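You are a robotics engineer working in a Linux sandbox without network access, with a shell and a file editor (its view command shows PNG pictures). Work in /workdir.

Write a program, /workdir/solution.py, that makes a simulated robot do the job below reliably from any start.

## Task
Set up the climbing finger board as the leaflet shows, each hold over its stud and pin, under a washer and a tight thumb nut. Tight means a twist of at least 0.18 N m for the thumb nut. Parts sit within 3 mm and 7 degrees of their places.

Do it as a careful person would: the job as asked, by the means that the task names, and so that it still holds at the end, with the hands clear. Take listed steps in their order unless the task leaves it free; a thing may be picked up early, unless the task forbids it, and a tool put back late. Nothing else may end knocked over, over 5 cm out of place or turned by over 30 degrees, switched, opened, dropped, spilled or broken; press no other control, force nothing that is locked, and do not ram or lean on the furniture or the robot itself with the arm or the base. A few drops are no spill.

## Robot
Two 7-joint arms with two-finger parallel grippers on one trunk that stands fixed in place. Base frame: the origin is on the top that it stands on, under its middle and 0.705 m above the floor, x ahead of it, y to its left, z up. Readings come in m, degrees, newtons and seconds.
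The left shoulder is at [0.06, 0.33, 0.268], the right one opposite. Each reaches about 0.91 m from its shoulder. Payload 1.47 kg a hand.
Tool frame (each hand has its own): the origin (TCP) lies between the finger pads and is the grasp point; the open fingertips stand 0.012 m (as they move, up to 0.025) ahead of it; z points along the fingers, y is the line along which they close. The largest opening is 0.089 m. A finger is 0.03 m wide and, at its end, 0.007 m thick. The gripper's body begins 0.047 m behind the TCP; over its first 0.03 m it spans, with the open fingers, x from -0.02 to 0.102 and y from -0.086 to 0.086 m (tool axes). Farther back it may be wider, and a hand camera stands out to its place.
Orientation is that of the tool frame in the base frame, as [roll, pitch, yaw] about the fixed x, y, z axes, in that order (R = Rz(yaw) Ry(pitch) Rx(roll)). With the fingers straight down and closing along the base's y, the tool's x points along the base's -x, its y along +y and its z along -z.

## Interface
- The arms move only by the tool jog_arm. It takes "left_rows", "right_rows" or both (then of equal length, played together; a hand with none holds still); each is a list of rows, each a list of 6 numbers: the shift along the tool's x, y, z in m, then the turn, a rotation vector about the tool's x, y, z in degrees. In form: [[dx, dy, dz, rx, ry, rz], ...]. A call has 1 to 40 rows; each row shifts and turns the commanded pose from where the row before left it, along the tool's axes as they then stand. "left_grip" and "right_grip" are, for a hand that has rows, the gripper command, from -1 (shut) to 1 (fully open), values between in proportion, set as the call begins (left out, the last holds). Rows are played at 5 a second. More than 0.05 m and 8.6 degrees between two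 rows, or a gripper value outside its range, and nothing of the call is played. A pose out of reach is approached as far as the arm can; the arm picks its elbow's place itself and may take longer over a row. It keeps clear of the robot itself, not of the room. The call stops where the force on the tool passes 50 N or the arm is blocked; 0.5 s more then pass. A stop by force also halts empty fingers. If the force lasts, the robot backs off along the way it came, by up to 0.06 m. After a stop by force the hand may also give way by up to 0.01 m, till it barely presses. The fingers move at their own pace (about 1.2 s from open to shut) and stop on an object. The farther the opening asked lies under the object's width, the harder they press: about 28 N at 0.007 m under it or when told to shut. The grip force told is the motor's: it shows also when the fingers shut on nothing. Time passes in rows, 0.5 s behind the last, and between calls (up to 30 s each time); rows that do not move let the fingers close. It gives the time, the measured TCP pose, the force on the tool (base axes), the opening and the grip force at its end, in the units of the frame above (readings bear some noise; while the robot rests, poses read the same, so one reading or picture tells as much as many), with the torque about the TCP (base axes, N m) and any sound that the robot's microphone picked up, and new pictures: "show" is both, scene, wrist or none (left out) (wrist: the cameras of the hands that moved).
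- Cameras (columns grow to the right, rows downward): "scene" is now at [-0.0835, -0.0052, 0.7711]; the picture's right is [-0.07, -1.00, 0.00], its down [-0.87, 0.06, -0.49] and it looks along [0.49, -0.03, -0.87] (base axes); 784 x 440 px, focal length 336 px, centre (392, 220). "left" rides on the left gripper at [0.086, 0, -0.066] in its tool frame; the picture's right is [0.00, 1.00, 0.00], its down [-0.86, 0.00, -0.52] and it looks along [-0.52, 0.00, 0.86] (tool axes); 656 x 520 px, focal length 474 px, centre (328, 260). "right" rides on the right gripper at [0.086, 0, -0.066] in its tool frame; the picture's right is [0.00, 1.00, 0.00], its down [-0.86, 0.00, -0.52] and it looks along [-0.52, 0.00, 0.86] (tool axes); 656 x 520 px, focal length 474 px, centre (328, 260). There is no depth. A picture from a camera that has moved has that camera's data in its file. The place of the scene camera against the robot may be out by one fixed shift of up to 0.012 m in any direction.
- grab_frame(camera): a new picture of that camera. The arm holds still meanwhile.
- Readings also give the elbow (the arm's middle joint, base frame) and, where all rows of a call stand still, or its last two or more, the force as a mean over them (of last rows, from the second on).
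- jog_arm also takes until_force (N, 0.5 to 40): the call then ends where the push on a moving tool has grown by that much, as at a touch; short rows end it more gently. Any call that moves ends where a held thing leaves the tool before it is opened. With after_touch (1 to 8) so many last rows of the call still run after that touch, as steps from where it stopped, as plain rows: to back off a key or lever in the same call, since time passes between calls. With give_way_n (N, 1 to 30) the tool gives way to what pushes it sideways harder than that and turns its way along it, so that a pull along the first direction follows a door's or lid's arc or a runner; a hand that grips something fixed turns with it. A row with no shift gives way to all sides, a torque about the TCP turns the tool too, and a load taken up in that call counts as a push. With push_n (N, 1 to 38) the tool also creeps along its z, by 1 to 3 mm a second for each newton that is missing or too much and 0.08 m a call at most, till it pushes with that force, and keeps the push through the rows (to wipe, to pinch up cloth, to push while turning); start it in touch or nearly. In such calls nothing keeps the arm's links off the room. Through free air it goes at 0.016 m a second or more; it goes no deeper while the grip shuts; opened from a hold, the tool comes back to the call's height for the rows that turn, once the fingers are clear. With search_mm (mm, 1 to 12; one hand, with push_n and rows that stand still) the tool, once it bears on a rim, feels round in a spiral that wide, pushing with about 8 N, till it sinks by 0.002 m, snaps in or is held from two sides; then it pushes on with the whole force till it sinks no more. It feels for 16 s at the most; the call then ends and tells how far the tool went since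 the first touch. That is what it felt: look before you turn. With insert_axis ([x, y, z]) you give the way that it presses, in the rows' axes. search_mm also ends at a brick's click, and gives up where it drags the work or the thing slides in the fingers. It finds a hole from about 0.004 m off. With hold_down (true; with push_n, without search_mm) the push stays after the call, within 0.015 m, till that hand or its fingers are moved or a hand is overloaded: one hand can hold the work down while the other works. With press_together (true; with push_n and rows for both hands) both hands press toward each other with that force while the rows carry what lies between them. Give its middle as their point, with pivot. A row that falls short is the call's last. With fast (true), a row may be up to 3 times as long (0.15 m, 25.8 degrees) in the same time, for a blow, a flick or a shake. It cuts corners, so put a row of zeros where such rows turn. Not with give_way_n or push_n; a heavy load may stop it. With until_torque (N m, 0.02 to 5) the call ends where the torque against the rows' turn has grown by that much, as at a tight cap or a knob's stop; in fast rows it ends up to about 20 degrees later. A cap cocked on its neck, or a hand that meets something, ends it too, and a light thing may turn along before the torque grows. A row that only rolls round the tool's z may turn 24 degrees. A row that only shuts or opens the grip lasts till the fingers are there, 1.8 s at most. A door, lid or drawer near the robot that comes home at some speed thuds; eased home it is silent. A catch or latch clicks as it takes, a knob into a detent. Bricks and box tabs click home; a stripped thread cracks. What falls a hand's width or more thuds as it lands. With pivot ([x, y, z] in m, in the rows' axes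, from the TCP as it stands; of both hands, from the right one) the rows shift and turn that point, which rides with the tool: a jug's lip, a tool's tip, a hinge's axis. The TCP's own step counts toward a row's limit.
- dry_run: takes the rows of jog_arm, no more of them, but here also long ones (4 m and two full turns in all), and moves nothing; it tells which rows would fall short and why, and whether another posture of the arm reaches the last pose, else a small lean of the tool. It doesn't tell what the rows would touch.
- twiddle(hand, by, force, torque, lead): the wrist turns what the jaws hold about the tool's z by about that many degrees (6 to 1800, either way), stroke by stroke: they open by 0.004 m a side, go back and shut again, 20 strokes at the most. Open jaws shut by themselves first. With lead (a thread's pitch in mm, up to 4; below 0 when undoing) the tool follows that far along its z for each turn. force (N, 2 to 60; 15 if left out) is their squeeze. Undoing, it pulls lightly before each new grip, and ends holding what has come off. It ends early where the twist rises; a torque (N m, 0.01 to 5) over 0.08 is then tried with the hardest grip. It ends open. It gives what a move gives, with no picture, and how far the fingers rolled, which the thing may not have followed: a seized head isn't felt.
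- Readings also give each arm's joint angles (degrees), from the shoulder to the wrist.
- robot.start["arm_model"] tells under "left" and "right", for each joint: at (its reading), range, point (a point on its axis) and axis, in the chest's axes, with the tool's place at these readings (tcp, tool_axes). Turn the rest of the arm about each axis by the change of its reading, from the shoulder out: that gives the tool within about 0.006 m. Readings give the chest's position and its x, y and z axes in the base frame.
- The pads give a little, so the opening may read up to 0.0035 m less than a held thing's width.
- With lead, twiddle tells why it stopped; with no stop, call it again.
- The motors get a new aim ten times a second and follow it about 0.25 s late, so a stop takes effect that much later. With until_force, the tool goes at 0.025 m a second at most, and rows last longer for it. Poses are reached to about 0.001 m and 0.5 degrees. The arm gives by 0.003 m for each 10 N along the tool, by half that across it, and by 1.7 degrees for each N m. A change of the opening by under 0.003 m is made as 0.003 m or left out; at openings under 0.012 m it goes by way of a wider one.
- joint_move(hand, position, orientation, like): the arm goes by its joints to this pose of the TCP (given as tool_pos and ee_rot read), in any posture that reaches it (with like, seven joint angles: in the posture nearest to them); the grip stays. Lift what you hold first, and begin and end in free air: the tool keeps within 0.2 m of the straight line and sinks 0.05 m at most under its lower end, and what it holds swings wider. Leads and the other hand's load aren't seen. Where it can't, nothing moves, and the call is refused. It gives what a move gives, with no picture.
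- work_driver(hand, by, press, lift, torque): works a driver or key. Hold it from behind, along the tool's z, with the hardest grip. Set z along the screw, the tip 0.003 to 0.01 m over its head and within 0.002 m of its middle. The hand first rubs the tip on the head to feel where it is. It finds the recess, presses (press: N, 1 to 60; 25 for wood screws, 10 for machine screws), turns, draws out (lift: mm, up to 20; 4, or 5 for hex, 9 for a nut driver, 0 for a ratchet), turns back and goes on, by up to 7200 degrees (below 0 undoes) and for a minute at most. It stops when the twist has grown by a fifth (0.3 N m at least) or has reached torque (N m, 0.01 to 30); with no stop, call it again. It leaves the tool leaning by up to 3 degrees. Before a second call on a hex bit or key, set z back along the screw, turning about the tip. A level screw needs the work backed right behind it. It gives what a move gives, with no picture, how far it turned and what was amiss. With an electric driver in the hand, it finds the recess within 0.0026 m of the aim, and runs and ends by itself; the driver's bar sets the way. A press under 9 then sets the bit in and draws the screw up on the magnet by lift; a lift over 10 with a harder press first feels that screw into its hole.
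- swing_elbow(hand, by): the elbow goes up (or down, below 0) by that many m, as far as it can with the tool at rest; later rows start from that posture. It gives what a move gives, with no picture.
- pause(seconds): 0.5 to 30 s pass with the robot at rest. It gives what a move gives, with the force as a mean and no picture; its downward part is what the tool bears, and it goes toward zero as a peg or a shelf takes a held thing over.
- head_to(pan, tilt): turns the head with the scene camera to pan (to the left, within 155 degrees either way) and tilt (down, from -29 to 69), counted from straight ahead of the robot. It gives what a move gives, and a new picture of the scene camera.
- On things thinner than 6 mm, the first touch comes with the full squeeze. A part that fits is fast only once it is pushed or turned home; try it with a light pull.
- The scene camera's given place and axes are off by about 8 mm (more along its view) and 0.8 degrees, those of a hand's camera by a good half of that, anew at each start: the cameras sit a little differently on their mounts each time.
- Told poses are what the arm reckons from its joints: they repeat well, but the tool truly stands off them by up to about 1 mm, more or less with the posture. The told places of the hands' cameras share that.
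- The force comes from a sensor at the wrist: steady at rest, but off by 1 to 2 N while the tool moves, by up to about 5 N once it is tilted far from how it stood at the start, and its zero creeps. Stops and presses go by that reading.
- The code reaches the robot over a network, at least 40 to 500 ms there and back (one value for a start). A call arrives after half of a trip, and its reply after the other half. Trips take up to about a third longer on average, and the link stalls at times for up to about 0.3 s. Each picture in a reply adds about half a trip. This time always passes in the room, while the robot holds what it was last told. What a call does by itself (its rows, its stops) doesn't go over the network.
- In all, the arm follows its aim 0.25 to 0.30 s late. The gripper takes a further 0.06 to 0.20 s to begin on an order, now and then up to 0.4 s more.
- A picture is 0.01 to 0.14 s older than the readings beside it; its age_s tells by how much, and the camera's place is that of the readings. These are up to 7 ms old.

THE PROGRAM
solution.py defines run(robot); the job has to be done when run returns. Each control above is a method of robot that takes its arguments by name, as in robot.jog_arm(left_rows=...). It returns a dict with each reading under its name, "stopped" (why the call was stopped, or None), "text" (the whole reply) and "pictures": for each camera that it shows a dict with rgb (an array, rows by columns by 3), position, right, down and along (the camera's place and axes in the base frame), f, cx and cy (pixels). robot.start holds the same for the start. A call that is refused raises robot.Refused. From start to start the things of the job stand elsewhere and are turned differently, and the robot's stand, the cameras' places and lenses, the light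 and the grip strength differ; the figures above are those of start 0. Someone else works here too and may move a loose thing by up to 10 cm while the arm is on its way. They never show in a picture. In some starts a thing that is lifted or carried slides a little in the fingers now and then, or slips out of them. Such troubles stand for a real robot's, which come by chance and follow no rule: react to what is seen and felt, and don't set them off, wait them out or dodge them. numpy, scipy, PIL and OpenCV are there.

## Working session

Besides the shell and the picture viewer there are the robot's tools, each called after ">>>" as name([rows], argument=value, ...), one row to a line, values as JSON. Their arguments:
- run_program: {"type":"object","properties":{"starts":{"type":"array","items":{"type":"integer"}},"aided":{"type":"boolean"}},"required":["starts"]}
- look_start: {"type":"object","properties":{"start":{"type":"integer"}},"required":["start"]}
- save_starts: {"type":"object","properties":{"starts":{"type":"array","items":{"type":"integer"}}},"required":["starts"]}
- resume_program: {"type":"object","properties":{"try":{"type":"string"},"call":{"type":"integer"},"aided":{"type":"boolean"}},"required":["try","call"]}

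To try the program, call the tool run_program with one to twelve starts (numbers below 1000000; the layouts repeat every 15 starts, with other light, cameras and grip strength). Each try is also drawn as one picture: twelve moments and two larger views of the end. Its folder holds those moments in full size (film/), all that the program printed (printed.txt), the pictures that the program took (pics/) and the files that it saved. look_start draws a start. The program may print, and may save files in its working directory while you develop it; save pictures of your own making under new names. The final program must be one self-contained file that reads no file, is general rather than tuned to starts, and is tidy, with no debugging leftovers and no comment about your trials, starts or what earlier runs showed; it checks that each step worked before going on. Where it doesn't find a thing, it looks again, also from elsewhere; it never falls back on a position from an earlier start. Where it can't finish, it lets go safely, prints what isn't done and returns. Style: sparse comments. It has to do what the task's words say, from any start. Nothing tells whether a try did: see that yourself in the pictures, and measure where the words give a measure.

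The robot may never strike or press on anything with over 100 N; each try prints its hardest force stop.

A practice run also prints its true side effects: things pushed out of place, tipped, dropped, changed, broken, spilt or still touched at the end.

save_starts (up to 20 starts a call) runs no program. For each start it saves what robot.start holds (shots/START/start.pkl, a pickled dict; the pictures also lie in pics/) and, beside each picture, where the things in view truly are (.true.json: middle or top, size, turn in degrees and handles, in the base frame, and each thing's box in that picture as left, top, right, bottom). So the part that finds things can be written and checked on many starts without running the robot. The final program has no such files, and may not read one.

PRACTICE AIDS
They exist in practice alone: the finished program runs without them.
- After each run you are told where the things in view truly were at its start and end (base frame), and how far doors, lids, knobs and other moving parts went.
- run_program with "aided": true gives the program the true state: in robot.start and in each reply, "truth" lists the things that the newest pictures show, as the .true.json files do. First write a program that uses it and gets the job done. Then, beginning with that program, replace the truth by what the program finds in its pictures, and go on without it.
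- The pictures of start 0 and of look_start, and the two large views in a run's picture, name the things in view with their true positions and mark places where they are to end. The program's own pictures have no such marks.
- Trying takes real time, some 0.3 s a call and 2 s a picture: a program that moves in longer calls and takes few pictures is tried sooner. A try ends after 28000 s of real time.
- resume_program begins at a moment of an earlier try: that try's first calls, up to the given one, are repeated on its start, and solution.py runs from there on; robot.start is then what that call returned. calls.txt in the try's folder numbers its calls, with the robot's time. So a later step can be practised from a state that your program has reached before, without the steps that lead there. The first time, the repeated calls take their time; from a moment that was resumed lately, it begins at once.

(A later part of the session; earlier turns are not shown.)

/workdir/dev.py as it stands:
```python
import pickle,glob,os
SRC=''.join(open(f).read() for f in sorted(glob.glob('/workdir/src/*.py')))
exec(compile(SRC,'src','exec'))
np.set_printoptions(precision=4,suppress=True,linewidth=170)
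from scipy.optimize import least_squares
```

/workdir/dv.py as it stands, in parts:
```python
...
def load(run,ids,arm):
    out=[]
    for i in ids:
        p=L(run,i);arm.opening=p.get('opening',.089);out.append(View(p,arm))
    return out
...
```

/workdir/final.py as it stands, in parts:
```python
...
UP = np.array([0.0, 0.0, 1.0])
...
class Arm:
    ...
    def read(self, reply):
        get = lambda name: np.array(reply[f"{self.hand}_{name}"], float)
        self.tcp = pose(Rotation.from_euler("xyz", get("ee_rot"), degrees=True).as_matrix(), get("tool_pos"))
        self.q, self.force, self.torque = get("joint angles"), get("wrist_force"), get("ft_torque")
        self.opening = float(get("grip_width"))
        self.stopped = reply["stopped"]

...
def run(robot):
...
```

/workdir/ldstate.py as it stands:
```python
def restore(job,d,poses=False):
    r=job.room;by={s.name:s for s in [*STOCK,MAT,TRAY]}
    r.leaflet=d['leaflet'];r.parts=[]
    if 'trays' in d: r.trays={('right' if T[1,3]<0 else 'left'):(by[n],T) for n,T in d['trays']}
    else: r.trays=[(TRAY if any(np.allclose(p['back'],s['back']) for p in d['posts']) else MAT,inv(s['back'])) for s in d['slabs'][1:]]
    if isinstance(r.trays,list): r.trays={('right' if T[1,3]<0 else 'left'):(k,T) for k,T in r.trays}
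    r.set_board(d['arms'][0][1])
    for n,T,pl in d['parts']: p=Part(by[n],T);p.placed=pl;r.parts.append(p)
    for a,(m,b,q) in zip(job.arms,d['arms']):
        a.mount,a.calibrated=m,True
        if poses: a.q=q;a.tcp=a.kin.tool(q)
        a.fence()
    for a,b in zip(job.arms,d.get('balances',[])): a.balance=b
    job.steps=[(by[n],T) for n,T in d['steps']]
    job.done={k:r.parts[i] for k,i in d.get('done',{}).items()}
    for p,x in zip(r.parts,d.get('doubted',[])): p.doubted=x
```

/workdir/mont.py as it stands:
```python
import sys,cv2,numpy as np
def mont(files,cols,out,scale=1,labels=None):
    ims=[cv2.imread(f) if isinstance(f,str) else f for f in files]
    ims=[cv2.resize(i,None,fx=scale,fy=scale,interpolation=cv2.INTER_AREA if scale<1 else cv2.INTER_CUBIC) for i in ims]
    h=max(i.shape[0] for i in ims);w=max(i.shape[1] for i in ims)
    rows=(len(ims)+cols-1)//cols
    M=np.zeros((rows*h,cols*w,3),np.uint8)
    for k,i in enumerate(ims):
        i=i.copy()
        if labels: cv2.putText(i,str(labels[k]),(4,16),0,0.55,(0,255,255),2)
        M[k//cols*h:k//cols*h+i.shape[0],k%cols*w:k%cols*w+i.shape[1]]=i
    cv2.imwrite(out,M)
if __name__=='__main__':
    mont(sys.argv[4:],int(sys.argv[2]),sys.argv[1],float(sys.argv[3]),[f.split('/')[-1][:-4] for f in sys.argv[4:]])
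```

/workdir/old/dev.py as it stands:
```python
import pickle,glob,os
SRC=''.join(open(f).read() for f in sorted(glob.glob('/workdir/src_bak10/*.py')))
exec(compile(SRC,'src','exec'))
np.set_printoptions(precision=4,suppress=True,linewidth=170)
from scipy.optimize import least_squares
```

View /workdir/v/a.png

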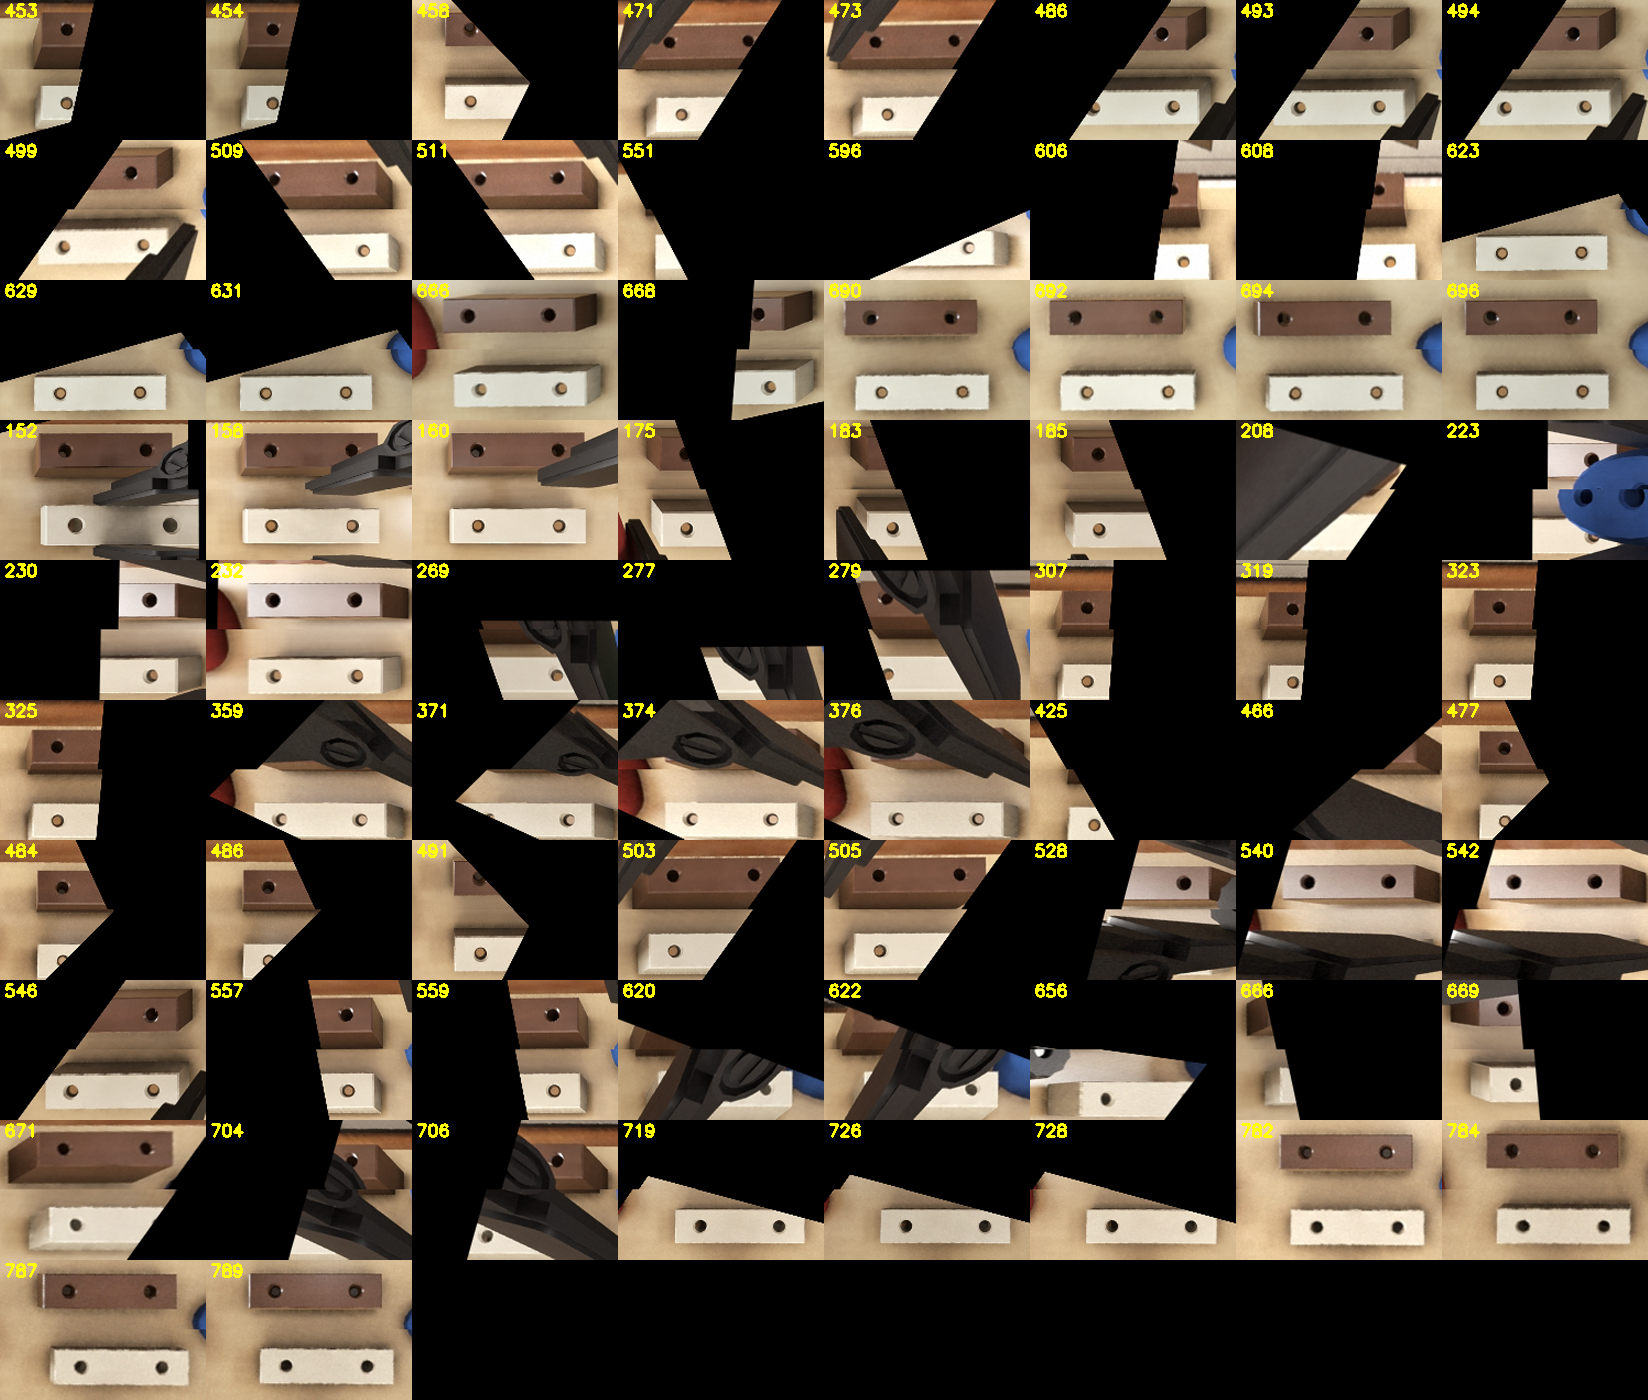

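```bash
cd /workdir; cat > z1.py <<'E'
exec(open('dv.py').read())
import json
from scipy.ndimage import map_coordinates
from scipy.optimize import minimize
def cam(f):
    j=json.load(open(f[:-4]+'.json'));return j,[np.array(j[k]) for k in('position','right','down','along')]
def proj(j,c,P):
    p,r,d,a=c;Q=P-p;z=Q@a;return j['cx']+j['f']*(Q@r)/z,j['cy']+j['f']*(Q@d)/z,z
ax=np.array([1,1,0])/2**.5;ay=np.array([-1,1,0])/2**.5;B=np.array([.416,.093,0])
def warp(im,j,c,o,half,res):
    u,v=np.meshgrid(np.arange(-half,half,res),np.arange(half,-half,-res))
    x,y,z=proj(j,c,o+u[...,None]*ax+v[...,None]*ay)
    return cv2.remap(im,x.astype(np.float32),y.astype(np.float32),cv2.INTER_CUBIC)
def crops(run,lo=0,hi=9999):
    out=[]
    for f in sorted(glob.glob(f'runs/{run}/pics/*.png'))[3:]:
        n=int(os.path.basename(f)[:3])
        if 'scene' in f or not lo<=n<=hi: continue
        j,c=cam(f);im=None
        for s in(-1,1):
            o=B+ax*.028*s+ay*.026+UP*.040;x,y,z=proj(j,c,o)
            ray=o-c[0];tilt=np.degrees(np.arccos(-ray[2]/np.linalg.norm(ray)))
            if not(25<x<630 and 25<y<495 and z>0) or tilt>33: continue
            if im is None: im=cv2.imread(f)
            w=warp(im,j,c,o,.014,.0002).astype(np.float32).mean(2)
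            yy,xx=np.mgrid[-35:36,-35:36]*.2;r=np.hypot(xx,yy);K=((r>5.7)&(r<7))/((r>5.7)&(r<7)).sum()-(r<4.5)/(r<4.5).sum()
            R=cv2.matchTemplate(w,K.astype(np.float32),cv2.TM_CCOEFF_NORMED);_,m,_,(px,py)=cv2.minMaxLoc(R)
            if m<.6: continue
            o=o+ax*((px+35)*.0002-.014)-ay*((py+35)*.0002-.014)
            out.append((n,s,tilt,z,j,c,im,o))
    return out
if __name__=='__main__':
    ims=[];lab=[]
    for run,lo,hi in(('045_start137',165,415),('037_start107',155,560),('045_start126',150,700),('045_start129',150,700)):
        L=[e for e in crops(run,lo,hi) if e[3]<.24 and e[2]<24];L=[L[int(k)] for k in np.linspace(0,len(L)-1,min(len(L),10))]
        for n,s,tilt,z,j,c,im,o in L:
            w=warp(im,j,c,o,.0075,.00008);ray=o-c[0];q=ray[:2]/-ray[2]*.002  # where a centred dowel top would appear
            cx,cy=94-np.r_[q,0]@ax/.00008,94+np.r_[q,0]@ay/.00008
            cv2.drawMarker(w,(int(cx),int(cy)),(0,0,255),cv2.MARKER_CROSS,14);ims.append(w);lab.append(f'{run[-3:]} {n} {s:+d}')
        while len(ims)%10: ims.append(ims[0]*0);lab.append('')
    mont(ims,10,'v/a.png',1,lab)
E
timeout 200 python z1.py
```

```text
(no output)
```

View /workdir/v/a.png

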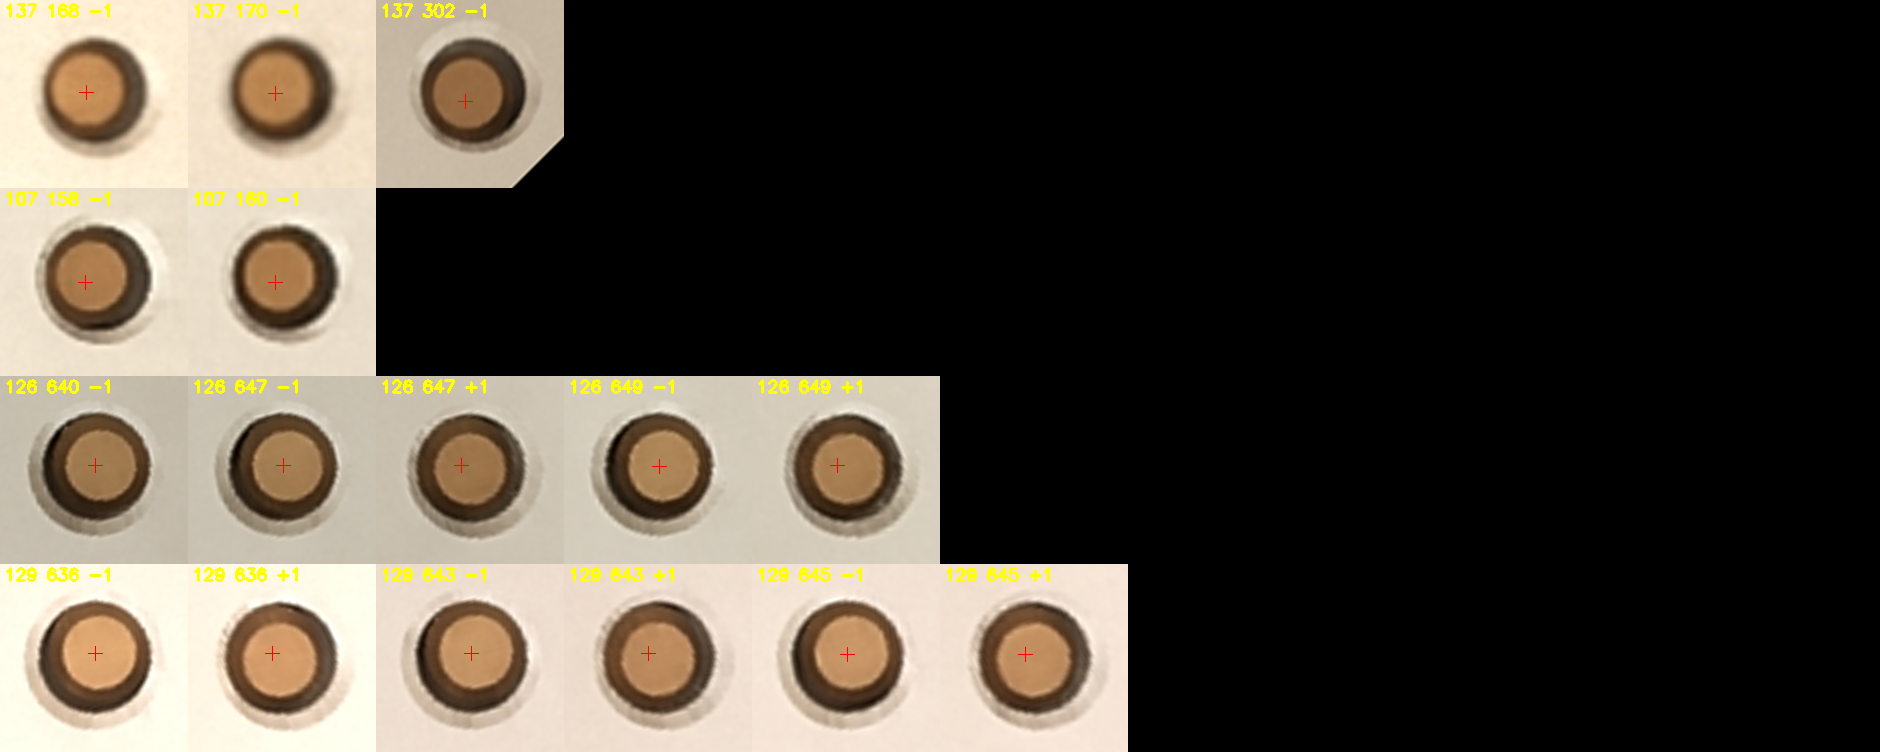

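```bash
cd /workdir; cat > z2.py <<'E'
exec(open('z1.py').read().split("if __name__")[0])
from multiprocessing import Pool
def circle(g,j,c,o,r0,span):
    th=np.linspace(0,2*np.pi,48,endpoint=False);D=np.outer(np.cos(th),ax)+np.outer(np.sin(th),ay)
    for it in range(3):
        rs=r0+np.linspace(-span,span,41)
        x,y,_=proj(j,c,o+D[:,None]*rs[None,:,None]*1e-3)
        p=np.gradient(map_coordinates(g,[y,x],order=3,prefilter=False),axis=1)*(1 if r0>3.5 else -1)
        w=np.clip(p-0.5*p.max(1,keepdims=True),0,None)+1e-9;r=(w*rs).sum(1)/w.sum(1)
        A=np.c_[np.cos(th),np.sin(th),np.ones(48)];W=np.ones(48)
        for k in range(4):
            s=np.linalg.lstsq(A*W[:,None],r*W,rcond=None)[0];e=r-A@s;W=1/np.sqrt(1+(e/.08)**2)
        o=o+(ax*s[0]+ay*s[1])*1e-3;span=max(span*.7,.6)
    return o,s[2],np.median(abs(e))
def series(run):
    out=[]
    for n,s,tilt,z,j,c,im,o in crops(run,140):
        if z>.3: continue
        g=im.astype(np.float32)[...,2];ray=(o-c[0])/-(o-c[0])[2]
        h,rh,eh=circle(im.astype(np.float32)[...,0],j,c,o+ray*.0005-UP*.0005,4.35,.9)
        d,rd,ed=circle(g,j,c,h-UP*.001,2.9,1.0)
        if eh<.1 and ed<.08 and abs(rd-2.9)<.25 and abs(rh-4.35)<.3: out.append((n,s,round((h-d)@ax*1e3,2),round((h-d)@ay*1e3,2),round(rh,2)))
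    return run,out
runs=['045_start137','037_start107']+[f'045_start{k}' for k in(126,127,128,129,130,131,132,133,134,135,136)]+[f'040_start{k}' for k in(114,116,117,118)]
with Pool(6) as p:
    for run,out in p.imap(series,runs):
        print(run)
        for s in(-1,1): print('  ',s,' '.join(f'{n}:({x:+.2f},{y:+.2f})' for n,t,x,y,r in [e for e in out if e[1]==s][:12]))
        if out: print('    rh',np.median([e[4] for e in out]))
E
nproc; timeout 280 python z2.py
```

```text
2
045_start137
   -1 168:(+0.24,-0.11) 170:(+0.18,-0.10) 237:(+0.21,-0.09) 245:(+0.20,-0.10) 247:(+0.16,-0.11) 302:(+0.27,-0.13) 468:(-0.02,+0.03) 499:(-0.22,-0.24) 501:(-0.14,-0.27) 714:(+0.13,+0.19) 721:(+0.47,+0.05) 723:(+0.05,+0.01)
   1 170:(-0.08,+0.19) 714:(+0.07,-0.34) 721:(+0.21,-0.26) 783:(+0.25,+0.75) 824:(+0.47,+0.84)
    rh 4.21
037_start107
   -1 158:(+0.18,-0.21) 160:(+0.19,-0.23) 325:(+0.14,-0.30) 491:(+0.18,-0.12) 833:(+0.65,+0.58) 871:(+0.24,+0.12) 875:(-0.21,+0.01) 896:(-0.40,+0.27) 932:(+0.29,-0.12) 976:(+0.51,+0.70)
   1 160:(-0.02,-0.25) 557:(+0.28,-0.29) 559:(+0.25,-0.28) 809:(-0.35,+0.36) 833:(+0.35,+0.31) 859:(-0.23,+0.41) 871:(-0.48,+0.54) 894:(+0.36,+0.66) 914:(+0.22,+0.49) 932:(-0.25,+0.83) 955:(-0.00,+0.65) 959:(+0.04,+0.05)
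    rh 4.18
045_start126
   -1 163:(-0.30,-0.01) 302:(-0.23,-0.07) 456:(-0.24,+0.04) 640:(-0.31,+0.09) 647:(-0.31,+0.08) 649:(-0.31,+0.09)
   1 640:(-0.33,+0.26) 647:(-0.34,+0.25) 649:(-0.34,+0.23)
    rh 4.33
045_start127
   -1 244:(+0.00,-0.08) 251:(+0.00,-0.09) 253:(-0.05,-0.14) 495:(-0.03,-0.24) 689:(+0.29,-0.12)
   1 162:(+0.21,-0.31) 164:(+0.22,-0.27) 680:(+0.21,-0.27) 687:(+0.20,-0.28) 689:(+0.22,-0.31)
    rh 4.17
045_start128
   -1 159:(-0.11,-0.08) 161:(-0.06,-0.10) 234:(-0.05,-0.05) 242:(-0.08,-0.07) 300:(-0.07,-0.10) 459:(-0.18,-0.03) 460:(-0.17,-0.01) 624:(-0.21,-0.12) 631:(-0.21,-0.10) 633:(-0.20,-0.10) 701:(-0.10,+0.04) 705:(-0.26,+0.17)
   1 516:(-0.19,+0.24) 519:(-0.18,+0.27) 624:(-0.21,+0.25) 631:(-0.21,+0.25) 633:(-0.22,+0.27) 701:(-0.20,+0.21) 708:(-0.18,+0.27) 722:(-0.13,+0.26) 724:(+0.02,+0.39) 743:(-0.21,+0.28) 763:(-0.25,+0.30) 771:(-0.20,+0.27)
    rh 4.33
045_start129
   -1 163:(-0.41,-0.37) 231:(-0.34,-0.28) 238:(-0.32,-0.28) 240:(-0.34,-0.29) 307:(-0.32,-0.33) 463:(-0.30,-0.18) 636:(-0.29,-0.21) 643:(-0.28,-0.21) 645:(-0.27,-0.20)
   1 636:(-0.27,+0.33) 643:(-0.30,+0.31) 645:(-0.29,+0.32)
    rh 4.485
045_start130
   -1 317:(-0.29,+0.02) 319:(-0.28,-0.01) 468:(-0.30,-0.08) 691:(-0.28,+0.20) 698:(-0.30,+0.19) 700:(-0.30,+0.20)
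   1 691:(-0.35,+0.23) 698:(-0.34,+0.22) 700:(-0.34,+0.22)
    rh 4.09
045_start131
   -1 310:(-0.05,-0.40) 470:(-0.05,-0.44) 471:(-0.05,-0.43) 475:(-0.05,-0.23) 680:(+0.00,-0.29) 687:(+0.02,-0.26) 689:(+0.04,-0.29)
   1 169:(+0.01,-0.36) 171:(+0.02,-0.33) 680:(-0.02,-0.27) 687:(-0.00,-0.25) 689:(+0.02,-0.25)
    rh 4.19
045_start132
   -1 174:(-0.34,-0.25) 176:(-0.35,-0.26) 312:(-0.32,-0.28) 314:(-0.32,-0.27) 475:(-0.25,-0.15) 661:(-0.31,-0.22) 666:(-0.31,-0.23) 668:(-0.29,-0.22)
   1 176:(-0.36,+0.19) 661:(-0.32,+0.26) 666:(-0.31,+0.26) 668:(-0.31,+0.25)
    rh 4.365
045_start133
   -1 169:(-0.20,+0.14) 171:(-0.22,+0.17) 236:(-0.16,+0.14) 243:(-0.15,+0.15) 245:(-0.17,+0.11) 500:(-0.14,+0.12) 701:(-0.04,+0.04) 709:(-0.03,+0.06) 711:(-0.04,+0.04)
   1 169:(-0.15,-0.22) 171:(-0.16,-0.26) 356:(-0.13,-0.26) 358:(-0.16,-0.24) 701:(-0.04,-0.31) 709:(-0.05,-0.31) 711:(-0.05,-0.33)
    rh 4.375
045_start134
   -1 181:(+0.41,-0.09) 183:(+0.39,-0.10) 246:(+0.40,-0.11) 256:(+0.37,-0.13) 317:(+0.34,-0.14) 319:(+0.34,-0.17) 674:(+0.35,-0.02) 681:(+0.36,-0.03) 683:(+0.35,-0.04)
   1 181:(+0.37,+0.06) 183:(+0.35,+0.03) 521:(+0.37,+0.14) 674:(+0.35,+0.12) 681:(+0.35,+0.13) 683:(+0.36,+0.13)
    rh 4.27
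045_start135
   -1 463:(-0.21,-0.23) 610:(-0.02,-0.36) 651:(-0.12,-0.37)
   1 610:(-0.05,+0.09) 612:(+0.01,+0.28) 614:(-0.22,+0.22) 642:(-0.18,+0.34) 649:(-0.19,+0.33) 651:(-0.19,+0.33) 710:(-0.15,+0.27)
    rh 4.26
045_start136
   -1 160:(-0.09,-0.26) 474:(-0.04,-0.27) 476:(-0.02,-0.28)
   1 158:(-0.13,-0.20) 160:(-0.13,-0.21)
    rh 4.09
040_start114
   -1 321:(+0.20,-0.07) 323:(+0.15,-0.06) 467:(+0.23,-0.14) 652:(+0.13,+0.10) 659:(+0.12,+0.13) 661:(+0.14,+0.11)
   1 652:(+0.10,-0.17) 659:(+0.08,-0.19) 661:(+0.08,-0.21)
    rh 4.11
040_start116
   -1 463:(+0.09,-0.18) 693:(+0.08,-0.33)
   1 161:(+0.11,+0.05) 164:(+0.11,+0.04) 693:(+0.09,+0.03)
    rh 4.23
040_start117
   -1 644:(-0.19,-0.35) 651:(-0.19,-0.34) 653:(-0.18,-0.32)
   1 644:(-0.18,-0.29) 651:(-0.18,-0.28) 653:(-0.21,-0.28)
    rh 4.385
040_start118
   -1 229:(-0.34,-0.22) 236:(-0.35,-0.22) 238:(-0.36,-0.24) 307:(-0.30,-0.36) 499:(-0.30,-0.24) 762:(-0.33,-0.08)
   1 760:(-0.13,+0.15)
    rh 4.28
```

```bash
cd /workdir; diff src_bak9/j_job.py src_bak11/j_job.py | grep -v "note(" | head -150; diff <(sed -n '/^class Arm/,$p' src_bak9/g_arm.py) <(sed -n '/^class Arm/,$p' src_bak11/g_arm.py) | head -60; diff src_bak9/i_plan.py src_bak11/i_plan.py | head -60; head -12 runs/029_start72/solution.py | cut -c1-150
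```

```text
93,95c93,107
<         for part in parts:
<             part.doubted = part.studied = True
<         raise Trouble(f"no grasp reaches the {shape.name}")
---
>         return None
> 
>     def dislodge(self, part):
>         """Pushes a part that lies between the board and the mat or tray out into the open."""
>         arm = self.nearest_arm(part.middle)
>         self.take_turn(arm)
>         stroke = Planner(self.room, arm, part).shove()
>         if stroke:
>             arm.go(arm.raised(stroke[0]), stroke)
>             arm.set_opening(0)
>             arm.must_jog(stroke[0], step=0.004, until_force=5)
>             arm.jog(stroke[1], step=0.005, until_force=5)
>             part.move(shifted(part.pose, arm.tcp[:3, 3] - stroke[0][:3, 3]))
>             arm.rise()
141a154,155
>         if self.room.in_hole(part.shape, part.pose):
>             way = part.pose[:3, 2] * 0.025
229c243
<         return left() < (8 if arm.load.shape is PEG else 3.2) * MM
---
>         return left() < 3.2 * MM
345a360,366
>         if not plan:
>             for part in self.loose(shape):
>                 part.doubted = True
>                 if part.studied:
>                     self.dislodge(part)
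>                 part.studied = True
>             raise Trouble(f"no grasp reaches the {shape.name}")
3a4
> GAP_MOUTH = -0.142    # the board's y of a place past its corner, but well short of the table's edge
30,31c31,33
<         return [Pinch(UP * z * MM, hand_down(yaw), 25 * MM, (10, 7, 4.5), cost)
<                 for yaw in range(0, 360, 30) for z, cost in ((56, 0), (63, 0.4), (46, 0.4))]
---
>         return ([Pinch(UP * z * MM, hand_down(yaw), 25 * MM, (10, 7, 4.5), cost)
>                  for yaw in range(0, 360, 30) for z, cost in ((56, 0), (63, 0.4), (46, 0.4))]
>                 + [Pinch(middle, turn(0, side), shape.height, (7, 2), 3) for side in (90, -90)])
35a38
>             Pinch(middle + (x * MM, 0, 0), hand_down(yaw), 24 * MM, (depth - 9.5,), 9 + abs(x) * 0.03),
136,137c139,140
<         if shape in (WASHER, PEG) and T[2, 2] < 0.99:
<             T = T @ pose(turn(2, heading(T[2, :3])))
---
>         if shape in (WASHER, PEG):
>             T = T @ pose(turn(2, heading((UP if abs(T[2, 2]) < 0.99 else self.room.board[:3, 0]) @ T[:3, :3])))
247a251,270
> 
>     def shove(self):
>         """The ends of a stroke of the shut fingers that pushes the part out of the gap beside the board, or None."""
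>         room, part, board = self.room, self.part, levelled(self.room.board)
>         inner, *others = (slab.beside(part.middle) for slab in room.slabs)
>         outer, (x, y, _) = min(others, default=np.inf), apply(inv(board), part.middle)
>         if min(inner, outer) < 0 or inner + outer > 0.05 or y < GAP_MOUTH + 0.01:
>             return None
>         x += np.sign(x) * (outer - inner) / 2
>         touch = apply(inv(board) @ part.pose, part.shape.points)[:, 1].max() + 0.015
>         places = beads(*((x, at, tip_reach(0) + 1.5 * MM) for at in (touch + 0.009, touch + GAP_MOUTH - y)), 0.012)
>         options = []
>         for yaw in (-90, 90):
>             way = [board @ pose(hand_down(yaw), place) for place in places]
>             way = list(takewhile(lambda T: min(room.hand_gaps(T, (0,), part)) > 0.5 * MM, way))
>             if len(way) > 2:
>                 stroke = way[0], way[-1]
>                 options.append((self.arm.best_posture(self.arm.raised(way[0]), stroke)[1] - 0.5 * len(way), stroke))
>         cost, stroke = min(options, key=lambda option: option[0], default=(np.inf, None))
>         return stroke if cost < np.inf else None
exec(open('/workdir/dev.py').read());exec(open('/workdir/hook.py').read())
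_run=run
def run(robot):
    _run(robot)
```

```bash
cd /workdir; cat > z3.py <<'E'
exec(open('z2.py').read().split("runs=[")[0])
runs=[os.path.basename(d) for p in sys.argv[1:] for d in sorted(glob.glob(f'runs/{p}_*'))]
with Pool(2) as p:
    for run,out in p.imap(series,runs):
        m=[np.median([e[2:4] for e in out if e[1]==s] or [[np.nan]*2],axis=0) for s in(-1,1)]
        print(run,len(out),np.round(m[0],2),np.round(m[1],2),'max %.2f'%np.nanmax([np.hypot(*x) for x in m]))
E
timeout 400 python z3.py 027 028 029 034 2>&1 | grep -v Warn
```

```text
  print(run,len(out),np.round(m[0],2),np.round(m[1],2),'max %.2f'%np.nanmax([np.hypot(*x) for x in m]))
027_start42 4 [-0.13  0.34] [-0.14 -0.08] max 0.36
027_start43 12 [ 0.21 -0.26] [0.22 0.13] max 0.33
027_start44 17 [0.3  0.08] [ 0.29 -0.17] max 0.34
027_start48 12 [ 0.13 -0.13] [ 0.12 -0.2 ] max 0.23
027_start51 4 [-0.32  0.01] [-0.13  0.01] max 0.32
027_start53 11 [-0.26  0.26] [-0.29  0.28] max 0.40
027_start54 14 [-0.22 -0.09] [-0.21  0.35] max 0.41
027_start55 9 [-0.32 -0.01] [-0.33  0.21] max 0.39
027_start56 10 [0.11 0.16] [ 0.07 -0.35] max 0.36
027_start60 5 [-0.4  -0.22] [-0.37 -0.22] max 0.45
027_start61 10 [-0.31  0.05] [-0.33 -0.03] max 0.33
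027_start67 2 [-0.4   0.13] [nan nan] max 0.42
028_start57 12 [ 0.07 -0.19] [ 0.03 -0.3 ] max 0.30
028_start58 7 [-0.39 -0.07] [-0.4  -0.07] max 0.41
028_start59 15 [ 0.01 -0.16] [ 0.02 -0.3 ] max 0.30
028_start63 10 [-0.32 -0.23] [-0.34  0.01] max 0.39
028_start66 0 [nan nan] [nan nan] max nan
028_start68 4 [nan nan] [ 0.34 -0.05] max 0.34
028_start69 15 [-0.3   0.27] [-0.3  -0.21] max 0.40
028_start70 8 [-0.2   0.29] [-0.21  0.24] max 0.35
028_start71 10 [ 0.2  -0.13] [0.22 0.03] max 0.24
028_start75 8 [-0.21  0.32] [-0.22 -0.18] max 0.38
028_start76 8 [-0.21 -0.35] [-0.22 -0.2 ] max 0.41
028_start82 6 [ 0.12 -0.36] [ 0.08 -0.38] max 0.39
029_start66 14 [-0.24 -0.17] [-0.28  0.3 ] max 0.41
029_start72 12 [-0.19 -0.39] [-0.18 -0.36] max 0.43
029_start73 5 [-0.09  0.07] [nan nan] max 0.11
029_start74 12 [ 0.08 -0.24] [ 0.08 -0.24] max 0.25
029_start78 8 [-0.3  -0.12] [-0.31  0.2 ] max 0.37
029_start81 6 [-0.03 -0.18] [-0.08 -0.09] max 0.18
029_start83 12 [-0.33 -0.24] [-0.28 -0.22] max 0.41
029_start84 12 [-0.23  0.08] [-0.23  0.18] max 0.29
029_start85 12 [-0.3  0.3] [-0.3   0.26] max 0.42
029_start86 14 [-0.19 -0.01] [-0.19  0.08] max 0.20
029_start87 13 [-0.1   0.18] [-0.19  0.03] max 0.21
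029_start88 12 [0.11 0.04] [0.02 0.36] max 0.37
034_start100 6 [-0.22  0.3 ] [-0.23  0.3 ] max 0.38
034_start101 11 [0.22 0.23] [0.23 0.07] max 0.32
034_start89 11 [ 0.11 -0.42] [ 0.13 -0.42] max 0.44
034_start90 44 [-0.31  0.2 ] [-0.31  0.22] max 0.38
034_start91 11 [-0.34 -0.27] [-0.34  0.04] max 0.43
034_start92 10 [-0.16  0.06] [-0.24  0.25] max 0.35
034_start93 9 [-0.26 -0.1 ] [-0.26  0.08] max 0.28
034_start94 9 [ 0.15 -0.39] [ 0.13 -0.03] max 0.42
034_start96 12 [-0.4   0.04] [-0.41  0.07] max 0.42
034_start97 13 [-0.01  0.24] [-0.02  0.28] max 0.28
034_start98 10 [ 0.36 -0.24] [ 0.4  -0.15] max 0.43
034_start99 5 [-0.27 -0.22] [nan nan] max 0.35
```

```bash
cd /workdir; sed -n 1492,1520p final.py; python - <<'E'
import glob,json,cv2,numpy as np
best=[]
c=np.array([.239,.27,.133])
for f in sorted(glob.glob('runs/045_start126/pics/*.png'))[:40]:
    j=json.load(open(f[:-4]+'.json'))
    if 'along' not in j: continue
    d=c-np.array(j['position']);a=np.array(j['along']);best.append((d@a/np.linalg.norm(d),f))
best.sort(reverse=True);print(best[:3])
cv2.imwrite('v/a.png',cv2.resize(cv2.imread(best[0][1]),None,fx=2.2,fy=2.2,interpolation=cv2.INTER_CUBIC))
E
```

```text
def read_plan(view, leaflet):
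    """The steps as (shape, pose on the board) that the leaflet's last panel shows, or None."""
    face = leaflet @ LEAFLET_FACE @ flat_pose(*PLAN_MIDDLE, 0)
    shifts = np.array([(x, y, 0) for x in range(-6, 7) for y in range(-6, 7)]) * MM

    def sampled(image, points):
        drawn = np.array(points) * MM * PLAN_SCALE
        return view.sample(image, view.project(apply(face, drawn + shifts[:, None]))).mean(1)

    rings = [circle(18, 12, (x, y, 0)) for x, y, _ in STUDS]
    coloured = np.max([view.likeness(colour) for colour in HOLDS], 0)
    pegs = np.array([sampled(view.likeness("purple"), circle(6, 4, (x, y, 0))) for x, y in PEG_HOLES])
    k = (sum(sampled(coloured, ring) for ring in rings) + np.sort(pegs, 0)[-3:].sum(0)).argmax()
    pegs, paper = pegs[:, k], sampled(view.smooth, [(x, y, 0) for x in (-185, 185) for y in (-50, 50)])[k]
    tints = np.float32([[sampled(view.smooth, ring)[k] / paper for ring in rings]])
    off_hue = np.abs(wrapped(cv2.cvtColor(tints, cv2.COLOR_RGB2HSV)[0, :, :1] - [COLOURS[c][0] for c in HOLDS]))
    colours = [list(HOLDS)[i] for i in off_hue.argmin(1)]
    if len(set(colours)) < 4 or off_hue.min(1).max() > 30 or np.sort(pegs)[-3] < np.sort(pegs)[-4] + 0.2:
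        return None
    light = [sampled(view.smooth.mean(2), [(x, y, 0) for x in (-12, 0, 12)])[k] for y in DOWEL_ROWS]
    on_board = lambda x, y, z, yaw=0: flat_pose(x * MM, y * MM, z, yaw)
    washer_level = BOARD_TOP + HOLDS["red"].height
    return ([(shape, on_board(0, DOWEL_ROWS[i], BOARD_TOP)) for shape, i in zip(RUNGS.values(), np.argsort(light))]
            + [(HOLDS[colour], on_board(x, y, BOARD_TOP, yaw)) for colour, (x, y, yaw) in zip(colours, STUDS)]
            + [(WASHER, on_board(x, y, washer_level)) for x, y, _ in STUDS]
            + [(NUT, on_board(x, y, washer_level + WASHER.height)) for x, y, _ in STUDS]
            + [(PEG, on_board(*PEG_HOLES[i], PEG_SEAT)) for i in sorted(np.argsort(pegs)[-3:])])

[(np.float64(0.9726487399099282), 'runs/045_start126/pics/008_right.png'), (np.float64(0.9695166070316537), 'runs/045_start126/pics/011_right.png'), (np.float64(0.9576260275913736), 'runs/045_start126/pics/000_scene.png')]
```

View /workdir/v/a.png

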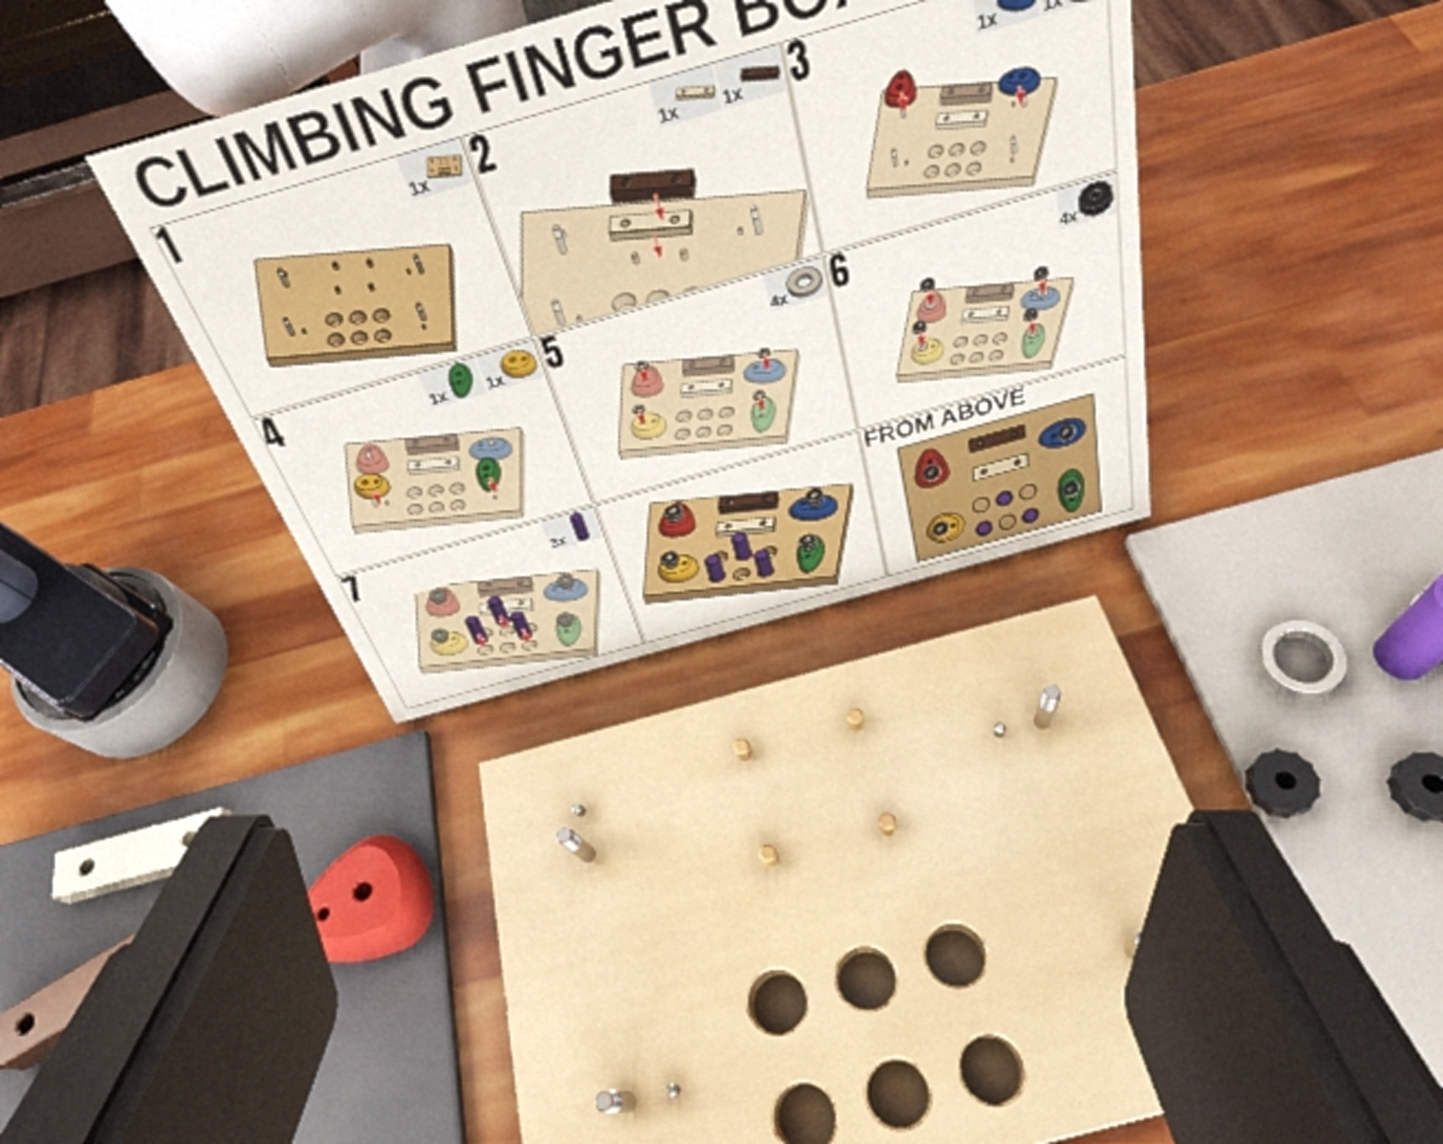

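```bash
cd /workdir; python - <<'E'
import glob
for s in range(126,138):
    L=[l.split() for l in open(f'runs/045_start{s}/calls.txt')]
    tw=[(int(l[0]),float(l[1])) for l in L if l[3]=='twiddle']
    groups=[];
    for n,t in tw:
        if groups and n-groups[-1][-1]<3: groups[-1].append(n)
        else: groups.append([n])
    print(s,len(L),'twiddle groups',[(g[0],len(g)) for g in groups],'pics',sum(l[3]=='grab_frame' for l in L))
E
python - <<'E'
import glob,cv2,sys
sys.path.insert(0,'/workdir')
from mont import mont
fs=[f for f in sorted(glob.glob('/workdir/runs/045_start136/pics/*.png'))[3:] if int(f.split('/')[-1][:3])>440]
print(len(fs))
fs=fs[:117]
mont([cv2.resize(cv2.imread(f),(154,122),interpolation=cv2.INTER_AREA) for f in fs],13,'/workdir/v/a.png',1,[f.split('/')[-1][:5] for f in fs])
E
```

```text
126 654 twiddle groups [(414, 5), (449, 5), (502, 5), (560, 5)] pics 132
127 737 twiddle groups [(440, 5), (480, 5), (534, 5), (601, 5)] pics 144
128 722 twiddle groups [(422, 5), (459, 5), (502, 5), (543, 5)] pics 152
129 655 twiddle groups [(420, 5), (460, 5), (511, 5), (556, 5)] pics 132
130 706 twiddle groups [(437, 7), (481, 5), (519, 11), (573, 5)] pics 137
131 711 twiddle groups [(434, 5), (482, 5), (535, 5), (599, 5)] pics 141
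132 678 twiddle groups [(434, 5), (474, 5), (526, 5), (582, 5)] pics 137
133 740 twiddle groups [(457, 5), (509, 5), (559, 5), (620, 5)] pics 147
134 695 twiddle groups [(424, 5), (460, 5), (502, 5), (555, 5)] pics 137
135 659 twiddle groups [(422, 5), (457, 5), (495, 5), (564, 5)] pics 135
136 957 twiddle groups [(419, 5), (459, 5), (506, 5), (557, 5)] pics 160
137 799 twiddle groups [(445, 5), (495, 5), (550, 5), (633, 5)] pics 158
72
```

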